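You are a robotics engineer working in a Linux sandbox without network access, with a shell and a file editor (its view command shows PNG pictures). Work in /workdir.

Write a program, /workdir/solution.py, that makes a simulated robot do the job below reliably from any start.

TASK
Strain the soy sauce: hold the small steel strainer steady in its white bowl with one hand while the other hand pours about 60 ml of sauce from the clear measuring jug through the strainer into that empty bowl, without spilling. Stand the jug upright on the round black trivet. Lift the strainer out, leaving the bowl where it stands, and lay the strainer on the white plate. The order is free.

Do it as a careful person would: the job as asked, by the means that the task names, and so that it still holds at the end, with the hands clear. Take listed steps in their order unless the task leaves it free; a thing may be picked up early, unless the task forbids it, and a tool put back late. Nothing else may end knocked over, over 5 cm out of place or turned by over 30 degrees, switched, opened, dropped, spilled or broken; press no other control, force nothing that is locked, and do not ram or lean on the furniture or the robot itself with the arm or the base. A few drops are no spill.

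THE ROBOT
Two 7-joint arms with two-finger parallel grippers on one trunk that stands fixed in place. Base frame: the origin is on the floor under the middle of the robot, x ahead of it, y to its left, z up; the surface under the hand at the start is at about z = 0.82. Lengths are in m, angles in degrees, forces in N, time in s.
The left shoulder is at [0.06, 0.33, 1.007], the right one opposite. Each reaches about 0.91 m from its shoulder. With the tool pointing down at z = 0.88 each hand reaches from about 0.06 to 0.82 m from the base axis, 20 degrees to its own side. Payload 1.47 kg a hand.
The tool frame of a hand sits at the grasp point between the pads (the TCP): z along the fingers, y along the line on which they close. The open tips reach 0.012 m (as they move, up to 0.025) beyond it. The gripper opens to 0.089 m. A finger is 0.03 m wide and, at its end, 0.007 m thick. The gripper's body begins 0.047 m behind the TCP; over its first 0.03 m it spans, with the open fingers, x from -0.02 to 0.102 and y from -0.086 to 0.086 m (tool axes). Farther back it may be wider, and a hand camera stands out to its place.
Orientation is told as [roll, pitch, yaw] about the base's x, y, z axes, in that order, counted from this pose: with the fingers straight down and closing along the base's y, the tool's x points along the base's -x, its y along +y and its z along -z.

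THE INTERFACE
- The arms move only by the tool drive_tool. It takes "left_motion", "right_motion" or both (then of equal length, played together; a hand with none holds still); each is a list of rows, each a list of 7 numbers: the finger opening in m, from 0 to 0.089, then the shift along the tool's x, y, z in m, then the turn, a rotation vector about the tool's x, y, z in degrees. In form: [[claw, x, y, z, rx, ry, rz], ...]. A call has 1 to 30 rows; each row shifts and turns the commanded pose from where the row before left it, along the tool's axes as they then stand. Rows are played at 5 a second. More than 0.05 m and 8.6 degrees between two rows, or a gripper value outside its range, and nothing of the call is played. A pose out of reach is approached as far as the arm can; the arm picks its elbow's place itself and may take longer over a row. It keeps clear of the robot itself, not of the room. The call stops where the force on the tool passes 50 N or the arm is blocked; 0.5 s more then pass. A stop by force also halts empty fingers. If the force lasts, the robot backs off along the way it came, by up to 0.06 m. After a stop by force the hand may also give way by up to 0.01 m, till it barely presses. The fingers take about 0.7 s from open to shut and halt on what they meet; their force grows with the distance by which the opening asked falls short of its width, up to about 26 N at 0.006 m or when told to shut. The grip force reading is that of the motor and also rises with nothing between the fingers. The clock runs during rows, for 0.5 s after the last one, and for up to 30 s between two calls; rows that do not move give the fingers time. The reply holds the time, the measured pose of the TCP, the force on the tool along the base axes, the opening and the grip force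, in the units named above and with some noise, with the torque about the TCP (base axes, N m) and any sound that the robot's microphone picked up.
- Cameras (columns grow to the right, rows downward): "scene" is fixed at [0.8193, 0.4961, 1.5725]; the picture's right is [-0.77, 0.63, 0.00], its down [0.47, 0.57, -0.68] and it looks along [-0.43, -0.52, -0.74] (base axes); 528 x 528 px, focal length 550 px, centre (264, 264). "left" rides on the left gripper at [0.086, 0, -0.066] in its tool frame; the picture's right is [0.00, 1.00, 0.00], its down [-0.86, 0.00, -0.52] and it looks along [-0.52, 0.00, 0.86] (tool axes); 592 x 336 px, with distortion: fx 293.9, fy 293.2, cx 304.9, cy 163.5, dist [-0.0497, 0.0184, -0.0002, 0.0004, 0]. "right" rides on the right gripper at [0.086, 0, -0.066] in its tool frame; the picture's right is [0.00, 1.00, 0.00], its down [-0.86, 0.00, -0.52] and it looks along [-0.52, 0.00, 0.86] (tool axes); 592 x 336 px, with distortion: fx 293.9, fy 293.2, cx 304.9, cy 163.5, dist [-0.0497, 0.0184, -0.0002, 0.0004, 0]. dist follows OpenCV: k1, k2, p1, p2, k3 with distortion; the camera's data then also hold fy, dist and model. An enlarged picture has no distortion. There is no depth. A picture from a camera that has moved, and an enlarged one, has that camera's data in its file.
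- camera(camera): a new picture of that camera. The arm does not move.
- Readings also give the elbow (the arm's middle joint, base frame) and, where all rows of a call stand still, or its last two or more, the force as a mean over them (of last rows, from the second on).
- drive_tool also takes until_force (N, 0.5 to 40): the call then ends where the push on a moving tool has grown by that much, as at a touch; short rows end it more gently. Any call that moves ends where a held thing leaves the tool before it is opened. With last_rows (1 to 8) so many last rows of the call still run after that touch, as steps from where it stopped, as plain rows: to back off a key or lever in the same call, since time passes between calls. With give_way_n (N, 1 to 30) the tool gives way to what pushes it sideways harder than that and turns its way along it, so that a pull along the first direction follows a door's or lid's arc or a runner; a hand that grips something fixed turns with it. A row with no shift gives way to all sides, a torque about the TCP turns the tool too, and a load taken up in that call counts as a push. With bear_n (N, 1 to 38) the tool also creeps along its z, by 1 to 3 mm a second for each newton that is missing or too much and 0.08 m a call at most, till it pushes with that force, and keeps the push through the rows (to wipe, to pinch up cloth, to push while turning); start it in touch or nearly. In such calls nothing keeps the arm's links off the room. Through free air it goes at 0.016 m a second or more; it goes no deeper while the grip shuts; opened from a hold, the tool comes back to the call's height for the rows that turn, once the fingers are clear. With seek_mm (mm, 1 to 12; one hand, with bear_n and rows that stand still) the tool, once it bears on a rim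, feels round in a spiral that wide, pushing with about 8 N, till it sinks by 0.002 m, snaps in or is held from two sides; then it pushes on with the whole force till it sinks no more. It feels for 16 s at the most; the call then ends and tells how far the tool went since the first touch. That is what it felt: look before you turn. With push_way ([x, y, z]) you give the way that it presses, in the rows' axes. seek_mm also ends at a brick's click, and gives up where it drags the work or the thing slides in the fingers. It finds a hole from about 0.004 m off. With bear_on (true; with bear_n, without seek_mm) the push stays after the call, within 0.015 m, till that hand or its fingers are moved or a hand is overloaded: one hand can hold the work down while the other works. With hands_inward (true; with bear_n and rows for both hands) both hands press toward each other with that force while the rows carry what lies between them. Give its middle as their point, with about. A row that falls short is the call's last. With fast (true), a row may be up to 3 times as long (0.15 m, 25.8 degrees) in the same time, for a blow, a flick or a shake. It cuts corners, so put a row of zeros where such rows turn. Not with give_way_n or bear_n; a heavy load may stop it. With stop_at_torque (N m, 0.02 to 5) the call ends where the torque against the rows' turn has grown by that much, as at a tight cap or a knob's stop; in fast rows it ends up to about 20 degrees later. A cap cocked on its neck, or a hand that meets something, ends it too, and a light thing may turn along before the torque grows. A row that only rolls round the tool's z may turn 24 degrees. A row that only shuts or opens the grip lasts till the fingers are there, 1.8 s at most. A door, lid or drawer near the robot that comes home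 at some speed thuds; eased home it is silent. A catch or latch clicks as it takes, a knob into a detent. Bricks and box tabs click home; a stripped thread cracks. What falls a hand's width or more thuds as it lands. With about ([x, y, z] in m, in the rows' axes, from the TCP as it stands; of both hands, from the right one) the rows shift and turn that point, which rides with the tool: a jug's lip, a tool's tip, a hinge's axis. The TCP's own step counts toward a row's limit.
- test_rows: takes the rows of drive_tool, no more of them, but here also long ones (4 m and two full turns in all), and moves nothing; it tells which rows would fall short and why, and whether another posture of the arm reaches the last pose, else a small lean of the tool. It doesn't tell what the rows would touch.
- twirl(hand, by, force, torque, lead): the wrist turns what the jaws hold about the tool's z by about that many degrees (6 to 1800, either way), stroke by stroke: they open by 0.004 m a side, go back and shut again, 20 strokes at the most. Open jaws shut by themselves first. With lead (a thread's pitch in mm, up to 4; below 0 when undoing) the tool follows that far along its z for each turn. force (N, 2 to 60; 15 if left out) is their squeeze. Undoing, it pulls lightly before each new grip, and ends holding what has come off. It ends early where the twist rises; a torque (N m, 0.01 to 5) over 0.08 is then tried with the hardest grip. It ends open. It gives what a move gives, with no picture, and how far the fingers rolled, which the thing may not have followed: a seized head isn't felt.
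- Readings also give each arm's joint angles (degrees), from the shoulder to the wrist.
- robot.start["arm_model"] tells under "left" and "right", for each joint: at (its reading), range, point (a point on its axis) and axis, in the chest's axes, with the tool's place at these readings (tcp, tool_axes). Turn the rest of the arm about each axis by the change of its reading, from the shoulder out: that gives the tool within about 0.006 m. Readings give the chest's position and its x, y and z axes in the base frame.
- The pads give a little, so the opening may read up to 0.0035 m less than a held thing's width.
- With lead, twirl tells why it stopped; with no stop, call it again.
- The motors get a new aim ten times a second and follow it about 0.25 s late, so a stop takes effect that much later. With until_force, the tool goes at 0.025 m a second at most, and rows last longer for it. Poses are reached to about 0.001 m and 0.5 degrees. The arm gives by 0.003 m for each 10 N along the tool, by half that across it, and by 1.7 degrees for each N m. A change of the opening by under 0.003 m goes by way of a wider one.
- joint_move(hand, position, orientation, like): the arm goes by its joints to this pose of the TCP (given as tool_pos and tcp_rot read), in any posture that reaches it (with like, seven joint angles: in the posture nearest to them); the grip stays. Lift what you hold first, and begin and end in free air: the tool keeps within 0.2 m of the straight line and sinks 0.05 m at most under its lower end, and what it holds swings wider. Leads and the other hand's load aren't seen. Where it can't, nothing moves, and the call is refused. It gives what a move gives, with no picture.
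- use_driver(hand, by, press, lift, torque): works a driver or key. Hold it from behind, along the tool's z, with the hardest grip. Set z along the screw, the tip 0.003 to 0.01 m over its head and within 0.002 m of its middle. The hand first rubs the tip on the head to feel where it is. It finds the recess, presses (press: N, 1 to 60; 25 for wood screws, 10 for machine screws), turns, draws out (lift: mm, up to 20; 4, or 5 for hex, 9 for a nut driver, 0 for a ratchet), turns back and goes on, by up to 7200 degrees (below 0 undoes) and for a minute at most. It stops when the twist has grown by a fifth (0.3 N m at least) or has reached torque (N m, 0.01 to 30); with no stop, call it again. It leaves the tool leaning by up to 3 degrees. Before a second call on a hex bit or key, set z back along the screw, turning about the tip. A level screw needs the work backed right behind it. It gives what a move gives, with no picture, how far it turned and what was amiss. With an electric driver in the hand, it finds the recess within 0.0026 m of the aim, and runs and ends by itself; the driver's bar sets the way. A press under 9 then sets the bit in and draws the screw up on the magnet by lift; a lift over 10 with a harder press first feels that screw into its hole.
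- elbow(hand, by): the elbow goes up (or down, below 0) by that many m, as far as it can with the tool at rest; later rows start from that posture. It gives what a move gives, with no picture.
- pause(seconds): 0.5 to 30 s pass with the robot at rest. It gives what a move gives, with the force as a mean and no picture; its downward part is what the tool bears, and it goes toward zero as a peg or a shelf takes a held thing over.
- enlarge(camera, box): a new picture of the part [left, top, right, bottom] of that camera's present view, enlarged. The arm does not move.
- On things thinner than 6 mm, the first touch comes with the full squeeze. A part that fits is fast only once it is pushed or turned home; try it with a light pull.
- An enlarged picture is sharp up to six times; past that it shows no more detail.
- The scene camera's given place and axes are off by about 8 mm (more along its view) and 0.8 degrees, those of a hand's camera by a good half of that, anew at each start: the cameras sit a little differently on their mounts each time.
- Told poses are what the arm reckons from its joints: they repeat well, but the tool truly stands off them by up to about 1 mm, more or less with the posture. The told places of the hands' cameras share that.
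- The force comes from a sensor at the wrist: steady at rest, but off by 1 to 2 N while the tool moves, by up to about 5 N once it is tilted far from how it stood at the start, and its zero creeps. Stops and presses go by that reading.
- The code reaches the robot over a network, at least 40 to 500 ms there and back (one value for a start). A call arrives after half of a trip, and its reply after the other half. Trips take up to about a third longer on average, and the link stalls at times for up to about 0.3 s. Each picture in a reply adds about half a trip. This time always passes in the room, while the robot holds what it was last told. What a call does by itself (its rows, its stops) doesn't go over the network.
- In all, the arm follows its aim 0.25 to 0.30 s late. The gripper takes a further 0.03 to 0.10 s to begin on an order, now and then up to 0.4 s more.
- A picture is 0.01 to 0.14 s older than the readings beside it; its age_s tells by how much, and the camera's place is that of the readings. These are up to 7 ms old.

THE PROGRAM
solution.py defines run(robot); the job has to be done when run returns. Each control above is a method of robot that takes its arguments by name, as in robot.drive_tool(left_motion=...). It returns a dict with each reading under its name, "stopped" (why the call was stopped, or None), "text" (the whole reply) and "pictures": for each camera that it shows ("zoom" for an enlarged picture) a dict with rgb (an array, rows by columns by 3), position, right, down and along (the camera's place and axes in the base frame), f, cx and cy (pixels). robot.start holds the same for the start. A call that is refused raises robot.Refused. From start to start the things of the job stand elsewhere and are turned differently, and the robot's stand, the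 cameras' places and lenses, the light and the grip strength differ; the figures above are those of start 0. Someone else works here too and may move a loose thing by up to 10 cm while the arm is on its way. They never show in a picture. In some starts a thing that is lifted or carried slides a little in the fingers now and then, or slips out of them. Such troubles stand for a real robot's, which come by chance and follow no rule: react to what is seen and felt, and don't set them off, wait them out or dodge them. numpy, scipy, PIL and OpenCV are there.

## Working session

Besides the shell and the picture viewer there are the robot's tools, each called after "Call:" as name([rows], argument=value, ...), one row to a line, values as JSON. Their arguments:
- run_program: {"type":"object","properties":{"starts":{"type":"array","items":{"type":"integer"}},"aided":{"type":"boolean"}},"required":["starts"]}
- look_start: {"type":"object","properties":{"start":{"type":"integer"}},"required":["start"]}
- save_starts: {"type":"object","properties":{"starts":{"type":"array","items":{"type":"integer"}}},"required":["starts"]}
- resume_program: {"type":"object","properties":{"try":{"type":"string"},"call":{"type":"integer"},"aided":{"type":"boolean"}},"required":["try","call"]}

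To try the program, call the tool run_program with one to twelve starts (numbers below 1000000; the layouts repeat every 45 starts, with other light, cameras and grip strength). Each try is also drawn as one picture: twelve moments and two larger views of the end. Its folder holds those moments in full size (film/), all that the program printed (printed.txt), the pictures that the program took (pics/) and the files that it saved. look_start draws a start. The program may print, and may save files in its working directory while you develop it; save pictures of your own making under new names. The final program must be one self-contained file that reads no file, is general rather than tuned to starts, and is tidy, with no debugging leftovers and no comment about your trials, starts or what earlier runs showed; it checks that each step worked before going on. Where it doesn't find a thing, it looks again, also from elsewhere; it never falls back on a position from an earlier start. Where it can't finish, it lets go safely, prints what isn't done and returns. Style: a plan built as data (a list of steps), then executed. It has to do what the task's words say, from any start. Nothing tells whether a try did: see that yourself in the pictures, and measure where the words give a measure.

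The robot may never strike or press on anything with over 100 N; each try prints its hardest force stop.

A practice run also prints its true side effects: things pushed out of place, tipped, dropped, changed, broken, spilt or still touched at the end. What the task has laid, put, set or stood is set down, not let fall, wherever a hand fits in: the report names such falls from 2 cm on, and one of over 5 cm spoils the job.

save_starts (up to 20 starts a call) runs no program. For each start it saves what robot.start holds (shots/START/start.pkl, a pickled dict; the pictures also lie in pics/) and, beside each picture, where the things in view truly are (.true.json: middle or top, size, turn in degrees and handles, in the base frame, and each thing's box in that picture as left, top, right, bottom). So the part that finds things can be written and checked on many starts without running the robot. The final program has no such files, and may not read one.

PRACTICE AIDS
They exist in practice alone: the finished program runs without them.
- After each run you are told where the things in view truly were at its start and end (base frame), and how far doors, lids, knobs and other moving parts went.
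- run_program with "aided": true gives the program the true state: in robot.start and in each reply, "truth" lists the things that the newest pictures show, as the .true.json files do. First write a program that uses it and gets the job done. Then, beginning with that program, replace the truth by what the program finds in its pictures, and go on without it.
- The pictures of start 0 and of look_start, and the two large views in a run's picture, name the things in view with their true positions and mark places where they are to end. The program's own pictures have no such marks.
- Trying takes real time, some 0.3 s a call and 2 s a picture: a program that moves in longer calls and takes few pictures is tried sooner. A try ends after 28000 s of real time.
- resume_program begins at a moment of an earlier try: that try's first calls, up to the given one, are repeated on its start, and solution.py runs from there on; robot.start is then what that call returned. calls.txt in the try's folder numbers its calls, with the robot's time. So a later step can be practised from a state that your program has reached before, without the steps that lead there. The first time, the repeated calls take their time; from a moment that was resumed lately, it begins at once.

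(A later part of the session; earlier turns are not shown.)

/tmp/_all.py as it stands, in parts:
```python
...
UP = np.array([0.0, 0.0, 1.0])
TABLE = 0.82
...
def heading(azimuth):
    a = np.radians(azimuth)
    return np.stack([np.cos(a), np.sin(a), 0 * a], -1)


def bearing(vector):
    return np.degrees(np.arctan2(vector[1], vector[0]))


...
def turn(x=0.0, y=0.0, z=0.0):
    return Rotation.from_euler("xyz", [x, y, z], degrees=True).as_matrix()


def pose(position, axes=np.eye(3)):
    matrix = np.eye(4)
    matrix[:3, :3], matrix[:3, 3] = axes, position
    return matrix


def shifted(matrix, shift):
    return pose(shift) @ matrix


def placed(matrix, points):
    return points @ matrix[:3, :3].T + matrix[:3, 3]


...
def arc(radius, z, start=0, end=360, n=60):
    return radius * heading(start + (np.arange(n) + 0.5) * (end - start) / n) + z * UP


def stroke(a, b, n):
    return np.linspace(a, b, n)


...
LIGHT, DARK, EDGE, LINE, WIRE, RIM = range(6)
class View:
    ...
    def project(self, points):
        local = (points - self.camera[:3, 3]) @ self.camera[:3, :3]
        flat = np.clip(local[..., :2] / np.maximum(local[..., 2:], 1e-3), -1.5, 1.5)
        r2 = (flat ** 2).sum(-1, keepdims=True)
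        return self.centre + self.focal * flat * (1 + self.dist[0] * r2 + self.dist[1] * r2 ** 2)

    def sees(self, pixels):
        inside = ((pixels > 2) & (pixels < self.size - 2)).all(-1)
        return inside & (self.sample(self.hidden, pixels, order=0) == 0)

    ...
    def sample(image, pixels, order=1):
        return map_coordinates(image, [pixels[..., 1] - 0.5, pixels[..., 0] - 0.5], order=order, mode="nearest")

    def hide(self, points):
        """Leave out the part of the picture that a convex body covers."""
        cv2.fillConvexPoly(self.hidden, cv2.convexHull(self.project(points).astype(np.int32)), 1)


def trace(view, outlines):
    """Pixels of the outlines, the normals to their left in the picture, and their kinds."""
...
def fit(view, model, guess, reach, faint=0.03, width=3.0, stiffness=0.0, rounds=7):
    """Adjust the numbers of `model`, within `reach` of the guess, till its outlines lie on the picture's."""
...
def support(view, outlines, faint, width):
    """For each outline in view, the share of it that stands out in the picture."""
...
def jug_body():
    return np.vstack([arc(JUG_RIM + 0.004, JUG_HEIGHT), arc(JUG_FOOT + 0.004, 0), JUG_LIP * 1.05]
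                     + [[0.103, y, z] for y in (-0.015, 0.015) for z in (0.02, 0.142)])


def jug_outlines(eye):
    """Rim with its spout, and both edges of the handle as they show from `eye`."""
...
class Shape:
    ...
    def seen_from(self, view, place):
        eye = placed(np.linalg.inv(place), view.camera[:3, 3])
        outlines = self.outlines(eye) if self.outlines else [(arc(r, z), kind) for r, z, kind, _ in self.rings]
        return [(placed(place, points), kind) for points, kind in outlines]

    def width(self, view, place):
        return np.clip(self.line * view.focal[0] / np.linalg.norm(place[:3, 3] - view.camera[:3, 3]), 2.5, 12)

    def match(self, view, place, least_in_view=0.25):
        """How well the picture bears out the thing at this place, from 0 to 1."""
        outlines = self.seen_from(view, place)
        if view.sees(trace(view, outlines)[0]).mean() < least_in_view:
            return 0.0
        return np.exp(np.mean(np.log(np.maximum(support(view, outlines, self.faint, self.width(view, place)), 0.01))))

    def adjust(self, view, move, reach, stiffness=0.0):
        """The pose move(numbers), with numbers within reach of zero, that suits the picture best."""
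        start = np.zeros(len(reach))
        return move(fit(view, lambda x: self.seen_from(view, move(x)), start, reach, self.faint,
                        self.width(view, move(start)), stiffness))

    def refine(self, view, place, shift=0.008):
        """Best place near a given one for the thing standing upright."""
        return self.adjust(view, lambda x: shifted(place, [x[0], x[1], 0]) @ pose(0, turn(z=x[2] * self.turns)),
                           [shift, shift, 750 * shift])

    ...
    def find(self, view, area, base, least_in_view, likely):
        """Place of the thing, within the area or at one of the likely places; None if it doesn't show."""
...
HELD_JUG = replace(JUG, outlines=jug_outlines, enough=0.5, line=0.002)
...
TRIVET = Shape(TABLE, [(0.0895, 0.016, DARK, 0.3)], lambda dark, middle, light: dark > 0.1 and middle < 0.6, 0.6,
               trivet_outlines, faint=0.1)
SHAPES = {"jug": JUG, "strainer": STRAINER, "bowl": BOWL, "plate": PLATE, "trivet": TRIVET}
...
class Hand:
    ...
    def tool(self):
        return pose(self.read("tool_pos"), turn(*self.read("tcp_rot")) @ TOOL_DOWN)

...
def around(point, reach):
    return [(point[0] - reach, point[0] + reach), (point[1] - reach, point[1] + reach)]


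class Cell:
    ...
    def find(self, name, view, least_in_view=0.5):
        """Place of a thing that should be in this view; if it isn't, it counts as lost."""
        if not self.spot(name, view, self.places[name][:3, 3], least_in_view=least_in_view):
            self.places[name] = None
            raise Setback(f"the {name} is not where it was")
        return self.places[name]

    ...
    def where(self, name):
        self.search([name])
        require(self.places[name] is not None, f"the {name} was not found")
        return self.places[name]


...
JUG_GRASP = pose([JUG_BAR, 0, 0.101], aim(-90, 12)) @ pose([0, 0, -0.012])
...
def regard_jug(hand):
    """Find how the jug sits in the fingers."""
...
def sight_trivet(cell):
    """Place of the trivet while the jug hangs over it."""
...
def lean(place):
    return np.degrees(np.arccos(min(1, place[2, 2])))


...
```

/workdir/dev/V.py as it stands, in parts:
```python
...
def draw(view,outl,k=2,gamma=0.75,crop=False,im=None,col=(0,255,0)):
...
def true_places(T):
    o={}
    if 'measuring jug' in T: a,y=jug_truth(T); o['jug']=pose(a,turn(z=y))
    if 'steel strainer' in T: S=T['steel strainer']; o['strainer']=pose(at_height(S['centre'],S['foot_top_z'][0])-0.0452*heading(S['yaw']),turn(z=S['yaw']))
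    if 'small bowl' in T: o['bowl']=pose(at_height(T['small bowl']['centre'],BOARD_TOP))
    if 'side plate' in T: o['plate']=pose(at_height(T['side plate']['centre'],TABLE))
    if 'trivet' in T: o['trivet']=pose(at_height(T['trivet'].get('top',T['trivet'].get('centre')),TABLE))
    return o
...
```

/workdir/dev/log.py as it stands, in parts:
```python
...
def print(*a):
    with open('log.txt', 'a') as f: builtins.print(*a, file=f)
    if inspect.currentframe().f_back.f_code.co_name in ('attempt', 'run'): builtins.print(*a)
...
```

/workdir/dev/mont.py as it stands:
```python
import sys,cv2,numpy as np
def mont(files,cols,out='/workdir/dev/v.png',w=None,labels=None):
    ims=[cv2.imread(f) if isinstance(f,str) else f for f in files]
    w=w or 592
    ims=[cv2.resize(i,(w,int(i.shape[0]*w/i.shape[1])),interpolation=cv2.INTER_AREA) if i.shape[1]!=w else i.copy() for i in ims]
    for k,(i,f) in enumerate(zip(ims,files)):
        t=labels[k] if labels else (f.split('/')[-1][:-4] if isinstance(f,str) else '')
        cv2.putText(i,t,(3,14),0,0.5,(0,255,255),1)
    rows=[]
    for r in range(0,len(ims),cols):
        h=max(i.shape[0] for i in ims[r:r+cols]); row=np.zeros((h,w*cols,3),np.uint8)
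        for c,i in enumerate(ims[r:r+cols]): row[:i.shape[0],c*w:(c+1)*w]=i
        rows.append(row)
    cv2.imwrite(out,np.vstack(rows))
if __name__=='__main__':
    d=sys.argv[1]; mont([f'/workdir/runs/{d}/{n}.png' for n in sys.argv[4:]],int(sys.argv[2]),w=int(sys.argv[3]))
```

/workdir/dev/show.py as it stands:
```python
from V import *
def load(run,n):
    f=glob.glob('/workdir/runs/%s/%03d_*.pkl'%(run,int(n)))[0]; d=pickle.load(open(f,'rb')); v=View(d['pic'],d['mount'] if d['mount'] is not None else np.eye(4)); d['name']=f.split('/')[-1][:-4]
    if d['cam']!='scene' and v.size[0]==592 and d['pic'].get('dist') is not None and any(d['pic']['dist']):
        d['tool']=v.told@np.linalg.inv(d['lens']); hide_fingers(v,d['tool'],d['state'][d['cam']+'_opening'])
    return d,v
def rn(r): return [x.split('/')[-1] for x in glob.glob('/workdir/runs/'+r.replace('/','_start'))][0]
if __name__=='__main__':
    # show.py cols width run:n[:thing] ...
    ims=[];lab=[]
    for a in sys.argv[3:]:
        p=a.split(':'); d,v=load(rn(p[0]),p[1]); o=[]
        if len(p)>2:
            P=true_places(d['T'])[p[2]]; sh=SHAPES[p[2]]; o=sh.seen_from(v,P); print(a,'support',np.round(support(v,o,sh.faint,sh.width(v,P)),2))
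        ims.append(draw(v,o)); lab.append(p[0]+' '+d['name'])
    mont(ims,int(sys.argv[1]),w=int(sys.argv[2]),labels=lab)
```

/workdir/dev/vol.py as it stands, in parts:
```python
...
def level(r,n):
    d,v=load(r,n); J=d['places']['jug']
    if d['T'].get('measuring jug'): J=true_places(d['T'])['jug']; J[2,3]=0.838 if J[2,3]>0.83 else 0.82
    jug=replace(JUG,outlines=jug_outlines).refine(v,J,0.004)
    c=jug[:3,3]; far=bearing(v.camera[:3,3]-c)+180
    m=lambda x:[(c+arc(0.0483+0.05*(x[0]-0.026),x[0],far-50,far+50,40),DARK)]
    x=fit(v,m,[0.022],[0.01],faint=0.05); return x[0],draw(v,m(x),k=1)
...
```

```bash
cd /workdir/dev; python - <<'EOF'
from show import *
ims=[];lab=[]
for r,n,name in [('013/25',33,'strainer'),('013/25',41,'strainer'),('013/43',29,'held'),('013/0',29,'held'),('013/30',98,'trivet'),('013/22',119,'trivet')]:
    d,v=load(rn(r),n)
    if name=='held':
        v.hidden[:]=0; sh=HELD_JUG; p=sh.adjust(v,lambda x:d['tool']@pose(x[:3],turn(*x[3:]))@d['load'],np.array([0.008,0.002,0.008,4,6,4]),0.03)
    else: sh=SHAPES[name]; p=sh.refine(v,true_places(d['T'])[name],0.004)
    o=sh.seen_from(v,p); print(r,n,np.round(support(v,o,sh.faint,sh.width(v,p)),2)); ims.append(draw(v,o)); lab.append(r+' '+d['name'])
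mont(ims,2,w=760,labels=lab)
EOF
```

```text
013/25 33 [0.64 0.74]
013/25 41 [0.4  0.74]
013/43 29 [0.3 0.6]
013/0 29 [0.43 0.65]
013/30 98 [0.47]
013/22 119 [0.76]
```

View /workdir/dev/v.png

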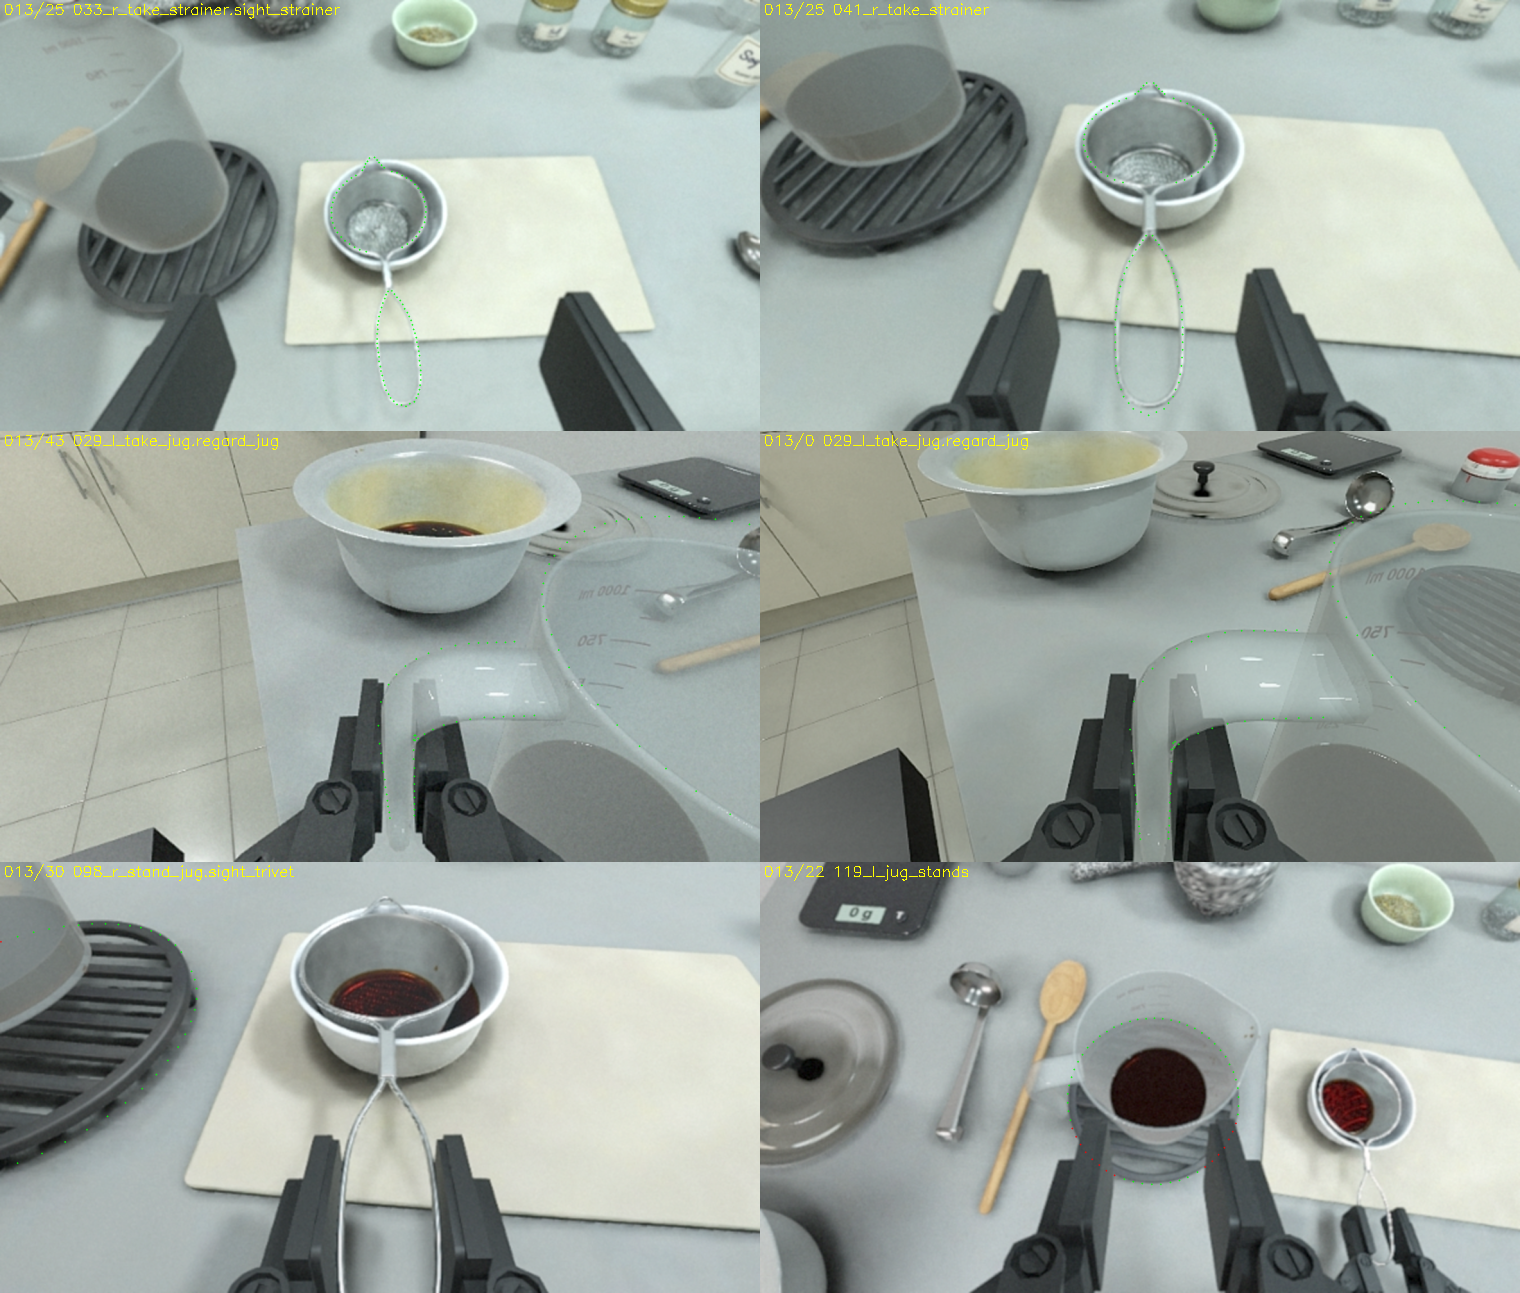

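```bash
cd /workdir/dev; cat > t4.py <<'EOF'
from show import *
rng=np.random.default_rng(1)
def marks(eye):
    return [(np.vstack([arc(0.0505+0.055*z,z,-111,-95,8) for z in (0.0685,0.0965,0.123)]),WIRE)]
def marks2(eye):
    return [(arc(0.0505+0.055*z,z,-111,-95,10),WIRE) for z in (0.0685,0.0965,0.123)]
def wall(eye):
    a=bearing(eye)-np.degrees(np.arccos(0.054/np.hypot(*eye[:2])))
    return [(stroke(0.0525*heading(a)+0.03*UP,0.0575*heading(a)+0.12*UP,20),EDGE)]
var={'base':HELD_JUG,'marks':replace(HELD_JUG,outlines=lambda e:jug_outlines(e)+marks2(e)),'mw':replace(HELD_JUG,outlines=lambda e:jug_outlines(e)+marks2(e)+wall(e)),'f3':replace(HELD_JUG,faint=0.03)}
nom=np.linalg.inv(JUG_GRASP); res={k:[] for k in var}
fs=sorted(glob.glob('/workdir/runs/013*/*regard_jug.pkl'))[int(sys.argv[1])::2]
for f in fs:
    d,v=load(f.split('/')[-2],f.split('/')[-1][:3]); v.hidden[:]=0; T=d['T']['measuring jug']
    for k,sh in var.items():
        row=[]
        for pert,reach in ((np.zeros(6),1),(np.array([0.012,0,0.003,0,9,0])*rng.choice([-1,1],6),2.5)):
            pr=pose(pert[:3],turn(*pert[3:]))@nom
            j=sh.adjust(v,lambda x:d['tool']@pose(x[:3],turn(*x[3:]))@pr,reach*np.array([0.008,0.002,0.008,4,6,4]),0.03)
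            c=placed(j,np.array([0.0135,0,0.0725])); row+=[np.linalg.norm(c-T['centre'])*1000,abs(lean(j)-T.get('tilt',0)),np.mean(support(v,sh.seen_from(v,j),sh.faint,sh.width(v,j))[:2])]
        res[k].append(row)
for k in var:
    a=np.array(res[k]); print(k,'med',np.median(a,0).round(2),'p90',np.percentile(a,90,0).round(1),'max',a.max(0).round(1),'min',a.min(0)[[2,5]].round(2))
EOF
time (python t4.py 0 & python t4.py 1; wait)
```

```text
base med [3.27 0.79 0.67 3.81 1.15 0.69] p90 [5.8 1.8 0.8 9.7 4.4 0.8] max [ 7.8  2.1  0.9 20.2 11.3  0.9] min [0.45 0.41]
marks med [1.83 0.47 0.67 3.12 1.1  0.62] p90 [ 4.2  2.   0.8 16.4  4.9  0.7] max [ 7.4  3.1  0.9 23.3  7.3  0.8] min [0.44 0.37]
mw med [2.18 0.42 0.67 2.81 0.78 0.66] p90 [ 4.2  1.8  0.8 16.6  3.9  0.8] max [ 8.8  3.   0.8 31.5 12.8  0.9] min [0.44 0.38]
f3 med [3.61 0.78 0.68 5.11 1.29 0.64] p90 [ 6.1  1.9  0.7 16.2  3.   0.7] max [ 7.8  2.4  0.8 18.3  5.3  0.8] min [0.5 0.3]
base med [3.48 0.58 0.7  3.91 1.2  0.68] p90 [ 4.8  1.3  0.8 17.   4.1  0.8] max [ 6.5  1.7  0.9 31.7 14.6  0.9] min [0.54 0.44]
marks med [2.22 0.54 0.65 3.   0.9  0.67] p90 [ 3.4  1.2  0.7 15.4  5.9  0.8] max [ 6.2  1.5  0.8 23.5 11.5  0.8] min [0.44 0.36]
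mw med [2.48 0.45 0.67 3.23 0.91 0.66] p90 [ 3.9  1.1  0.8 11.2  5.5  0.8] max [ 6.6  1.4  0.8 26.   9.1  0.9] min [0.47 0.31]
f3 med [3.63 0.78 0.67 5.92 1.49 0.56] p90 [ 6.4  1.7  0.8 21.4  9.6  0.8] max [ 8.9  2.6  0.8 25.3 16.4  0.8] min [0.55 0.33]
real	1m12.437s
user	2m23.324s
sys	0m0.402s
```

```bash
cd /workdir/dev; cat > t4.py <<'EOF'
from show import *
rng=np.random.default_rng(1)
def marks2(eye):
    return [(arc(0.0505+0.055*z,z,-111,-95,10),WIRE) for z in (0.0685,0.0965,0.123)]
def marks1(eye):
    return [(np.vstack([arc(0.0505+0.055*z,z,-111,-95,10)[::s] for z,s in ((0.0685,1),(0.0965,-1),(0.123,1))]),WIRE)]
sh=replace(HELD_JUG,outlines=lambda e:jug_outlines(e)+marks1(e))
nom=np.linalg.inv(JUG_GRASP); res=[]
def fine(v,tool,load): return np.linalg.inv(tool)@sh.adjust(v,lambda x:tool@pose(x[:3],turn(*x[3:]))@load,[0.005,0.002,0.005,3,4,3],0.03)
def wide(v,tool,load,k=1): return np.linalg.inv(tool)@sh.adjust(v,lambda x:tool@pose([x[0],0,x[1]],turn(y=x[2]))@load,k*np.array([0.016,0.012,14]),0.01)
fs=sorted(glob.glob('/workdir/runs/013*/*regard_jug.pkl'))[int(sys.argv[1])::2]
droop=pose(0,turn(-1.2,0,1.8))
for f in fs:
    d,v=load(f.split('/')[-2],f.split('/')[-1][:3]); v.hidden[:]=0; T=d['T']['measuring jug']; tool=d['tool']; row=[]
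    for pert in (np.zeros(6),np.array([0.012,0,0.003,0,9,0])*rng.choice([-1,1],6),np.array([0.005,0,0.003,0,4,0])*rng.choice([-1,1],6)):
        pr=pose(pert[:3],turn(*pert[3:]))@droop@nom
        C=[fine(v,tool,pr),fine(v,tool,wide(v,tool,pr))]
        M=[sh.match(v,tool@c) for c in C]; j=tool@C[int(np.argmax(M))]
        c=placed(j,np.array([0.0135,0,0.0725])); row+=[np.linalg.norm(c-T['centre'])*1000,abs(lean(j)-T.get('tilt',0)),max(M)]
    res.append(row)
    if max(row[::3])>7: print(f[14:40],np.round(row,2))
a=np.array(res); print('med',np.median(a,0).round(2),'\np90',np.percentile(a,90,0).round(1),'\nmax',a.max(0).round(1),'min',a.min(0)[2::3].round(2))
EOF
time (python t4.py 0 & python t4.py 1; wait)
```

```text
013_start0/040_l_regard_ju [ 1.9   0.55  0.55 11.89  1.41  0.33  5.8   1.56  0.35]
013_start0/051_l_pour.rega [ 5.29  0.83  0.44 22.08  1.11  0.13  3.9   0.53  0.62]
013_start2/109_l_stand_jug [ 0.36  1.09  0.62 14.55  3.51  0.33  1.01  0.78  0.57]
013_start22/052_l_pour.reg [2.75 1.06 0.76 9.75 2.14 0.45 2.65 0.61 0.71]
013_start25/029_l_take_jug [1.34 0.05 0.63 1.24 0.02 0.64 7.05 0.88 0.51]
013_start43/095_l_stand_ju [ 4.68  2.    0.45 17.81 10.91  0.44  0.97  0.43  0.52]
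med [2.06 0.55 0.65 3.35 0.58 0.63 2.18 0.7  0.64] 
p90 [ 4.9  1.5  0.8 13.5  1.9  0.8  5.6  1.5  0.8] 
max [ 5.3  2.   0.8 22.1 10.9  0.8  7.   3.5  0.8] min [0.41 0.13 0.34]
013_start2/064_l_pour.rega [ 1.31  0.15  0.69 19.38  1.17  0.11  1.49  0.39  0.79]
013_start22/029_l_take_jug [ 2.01  0.14  0.7  12.13  7.8   0.46  2.19  0.09  0.7 ]
013_start22/049_l_pour.reg [3.16 0.12 0.73 8.54 3.4  0.52 2.78 0.36 0.76]
013_start22/095_l_stand_ju [ 3.73  1.39  0.6  12.21  5.86  0.38  3.68  1.09  0.6 ]
013_start26/029_l_take_jug [1.48 0.45 0.53 9.17 1.97 0.31 1.52 0.48 0.55]
013_start43/052_l_pour.reg [ 1.26  1.28  0.8  21.97  0.75  0.52  0.63  1.1   0.82]
med [2.76 0.6  0.69 3.68 1.   0.57 2.56 0.75 0.69] 
p90 [ 4.1  1.3  0.8 12.2  4.9  0.7  5.   1.4  0.8] 
max [ 5.7  2.5  0.8 22.  13.5  0.8  6.1  7.2  0.8] min [0.46 0.11 0.44]
real	0m53.715s
user	1m46.365s
sys	0m0.215s
```

```bash
cd /workdir/dev; cat > t5.py <<'EOF'
from show import *
rng=np.random.default_rng(0)
for f in sorted(glob.glob('/workdir/runs/013*/*_r_stand_jug.sight_trivet.pkl')):
    d,v=load(f.split('/')[-2],f.split('/')[-1][:3]); P=true_places(d['T']); v.hide(placed(P['jug'],jug_body())); T=P['trivet']
    eye=placed(np.linalg.inv(T),v.camera[:3,3])
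    def m(x):
        ring=arc(x[0],0,n=120); near=(ring[:,:2]@eye[:2]>0.0895**2); return [(placed(T,ring+np.where(near,x[2],x[1])[:,None]*UP),DARK)]
    x=fit(v,m,[0.0895,0.0175,0.010],[0.002,0.003,0.005],faint=0.1); print(f[14:28],x,support(v,m(x),0.1,3),v.sees(trace(v,m(x))[0]).mean().round(2))
EOF
python t5.py; python show.py 2 760 013/0:4:trivet 013/40:83:trivet 2>&1 | tail -2; ls ../runs/013_start0 | head -12
```

```text
013_start0/097 [0.0871 0.0214 0.0023] [np.float64(0.8888888888888888)] 0.45
013_start10/09 [0.0928 0.0135 0.0064] [np.float64(0.6756756756756757)] 0.62
013_start13/09 [0.0901 0.0194 0.0042] [np.float64(0.8545454545454545)] 0.46
013_start2/110 [0.0922 0.0128 0.0105] [np.float64(0.8076923076923077)] 0.43
013_start22/09 [ 0.0879  0.0176 -0.0016] [np.float64(0.9285714285714286)] 0.47
013_start25/10 [0.0888 0.013  0.0082] [np.float64(0.7758620689655172)] 0.48
013_start26/09 [0.0887 0.017  0.0004] [np.float64(0.8148148148148148)] 0.45
013_start30/09 [0.0897 0.0192 0.0015] [np.float64(0.8148148148148148)] 0.45
013_start40/08 [ 0.0901  0.0154 -0.0014] [np.float64(0.8363636363636363)] 0.46
013_start43/09 [0.0907 0.018  0.0081] [np.float64(0.7454545454545455)] 0.46
      ~~~~~~~~~~~~~~~~~~~~~~~~~~~~~~~~~~~~~~~~~~~~~~~~~~~~~^^^
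IndexError: list index out of range
003_r_search.look_out.pkl
003_r_search.look_out.png
005_l_search.look_out.pkl
005_l_search.look_out.png
007_l_search.look_out.pkl
007_l_search.look_out.png
008_l_take_jug.look_out.pkl
008_l_take_jug.look_out.png
010_l_take_jug.sight_jug.pkl
010_l_take_jug.sight_jug.png
013_l_take_jug.slide_jug.pkl
013_l_take_jug.slide_jug.png
```

```bash
cd /workdir/dev; cat > t5.py <<'EOF'
from show import *
rng=np.random.default_rng(0)
def dark(view,place):
    inner,outer=(view.project(placed(place,arc(r,z))) for r,z in ((0.079,0.018),(0.106,0.008)))
    seen=view.sees(inner)&view.sees(outer)
    return np.mean((view.sample(view.grey,outer)-view.sample(view.grey,inner))[seen]>0.2) if seen.mean()>0.2 else 0
for f in sorted(glob.glob('/workdir/runs/01[23]*/*_r_stand_jug.sight_trivet.pkl')):
    d,v=load(f.split('/')[-2],f.split('/')[-1][:3]); P=true_places(d['T']); v.hide(placed(P['jug'],jug_body())); T=d['places']['trivet']
    o=[]
    for r in (0.02,0.03,0.05,0.08):
        ps=[shifted(T,r*heading(a)) for a in range(0,360,20)]
        o.append('%.2f/%.2f'%(max(dark(v,p) for p in ps),max(np.nan_to_num(TRIVET.match(v,TRIVET.refine(v,p,0.005),0.2)) for p in ps[::2])))
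    print(f[14:28],'%.2f/%.2f'%(dark(v,T),TRIVET.match(v,TRIVET.refine(v,T,0.005),0.2)),o)
for f in sorted(glob.glob('/workdir/runs/01[3]*/*_l_jug_stands.pkl')):
    d,v=load(f.split('/')[-2],f.split('/')[-1][:3]); T=d['places']['trivet']; p=TRIVET.find(v,around(T[:3,3],0.14),TABLE,0.5,[T]); q=TRIVET.find(v,around(T[:3,3],0.14),TABLE,0.5,[]); print(f[14:28],'%.2f'%dark(v,T),p is not None and (TRIVET.match(v,p).round(2),(p-T)[:2,3]),q is not None)
EOF
python t5.py 2>&1 | grep -v -i 'warn\|return _meth\|ret = '
```

```text
012_start7/086 1.00/0.70 ['1.00/0.79', '0.87/0.33', '0.79/0.41', '0.56/0.31']
012_start9/096 1.00/0.92 ['1.00/0.92', '0.95/0.42', '0.62/0.47', '0.33/0.31']
013_start0/097 1.00/0.73 ['0.96/0.48', '0.85/0.54', '0.79/0.32', '0.59/0.21']
013_start10/09 0.97/0.74 ['1.00/0.77', '0.88/0.41', '0.65/0.44', '0.62/0.54']
013_start13/09 1.00/0.71 ['0.97/0.86', '0.77/0.42', '0.77/0.38', '0.75/0.28']
013_start2/110 1.00/0.85 ['1.00/0.85', '0.96/0.50', '0.71/0.47', '0.57/0.21']
013_start22/09 1.00/0.70 ['0.96/0.63', '0.92/0.41', '0.76/0.41', '0.59/0.31']
013_start25/10 1.00/0.79 ['1.00/0.79', '1.00/0.57', '0.69/0.59', '0.57/0.27']
013_start26/09 1.00/0.77 ['1.00/0.77', '0.84/0.39', '0.77/0.41', '0.61/0.29']
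013_start30/09 1.00/0.59 ['0.96/0.56', '0.92/0.35', '0.69/0.36', '0.68/0.38']
013_start40/08 1.00/0.70 ['1.00/0.85', '0.93/0.50', '0.67/0.36', '0.67/0.20']
013_start43/09 1.00/0.82 ['0.96/0.64', '0.81/0.35', '0.67/0.37', '0.59/0.36']
013_start0/114 0.83 (np.float64(0.88), array([0.0003, 0.0012])) False
013_start10/11 0.70 (np.float64(0.8), array([ 0.0002, -0.0002])) False
013_start13/11 0.90 (np.float64(0.87), array([0.0006, 0.0009])) False
013_start2/133 0.73 (np.float64(0.81), array([-0.0006,  0.0011])) False
013_start22/11 0.86 (np.float64(0.76), array([0.0009, 0.0007])) False
013_start25/12 0.87 (np.float64(0.94), array([-0.0003,  0.0017])) False
013_start26/11 0.84 (np.float64(0.89), array([0.0006, 0.0008])) False
013_start30/12 0.90 (np.float64(0.91), array([-0.0034,  0.0012])) False
013_start43/11 0.80 (np.float64(0.84), array([0.0011, 0.0015])) False
```

```bash
cd /workdir/dev; ls ../runs/013_start40/film; python - <<'EOF'
from mont import mont
mont(['/workdir/runs/011_start36/highside.png','/workdir/runs/011_start35/highside.png']+[__import__('glob').glob('/workdir/runs/013_start40/%s*.png'%n)[0] for n in ('102','111','115','120')],3,w=592)
EOF
```

```text
00_0s.png
01_12s.png
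02_35s.png
03_48s.png
04_59s.png
05_70s.png
06_92s.png
07_104s.png
08_117s.png
09_132s.png
10_158s.png
11_173s.png
```

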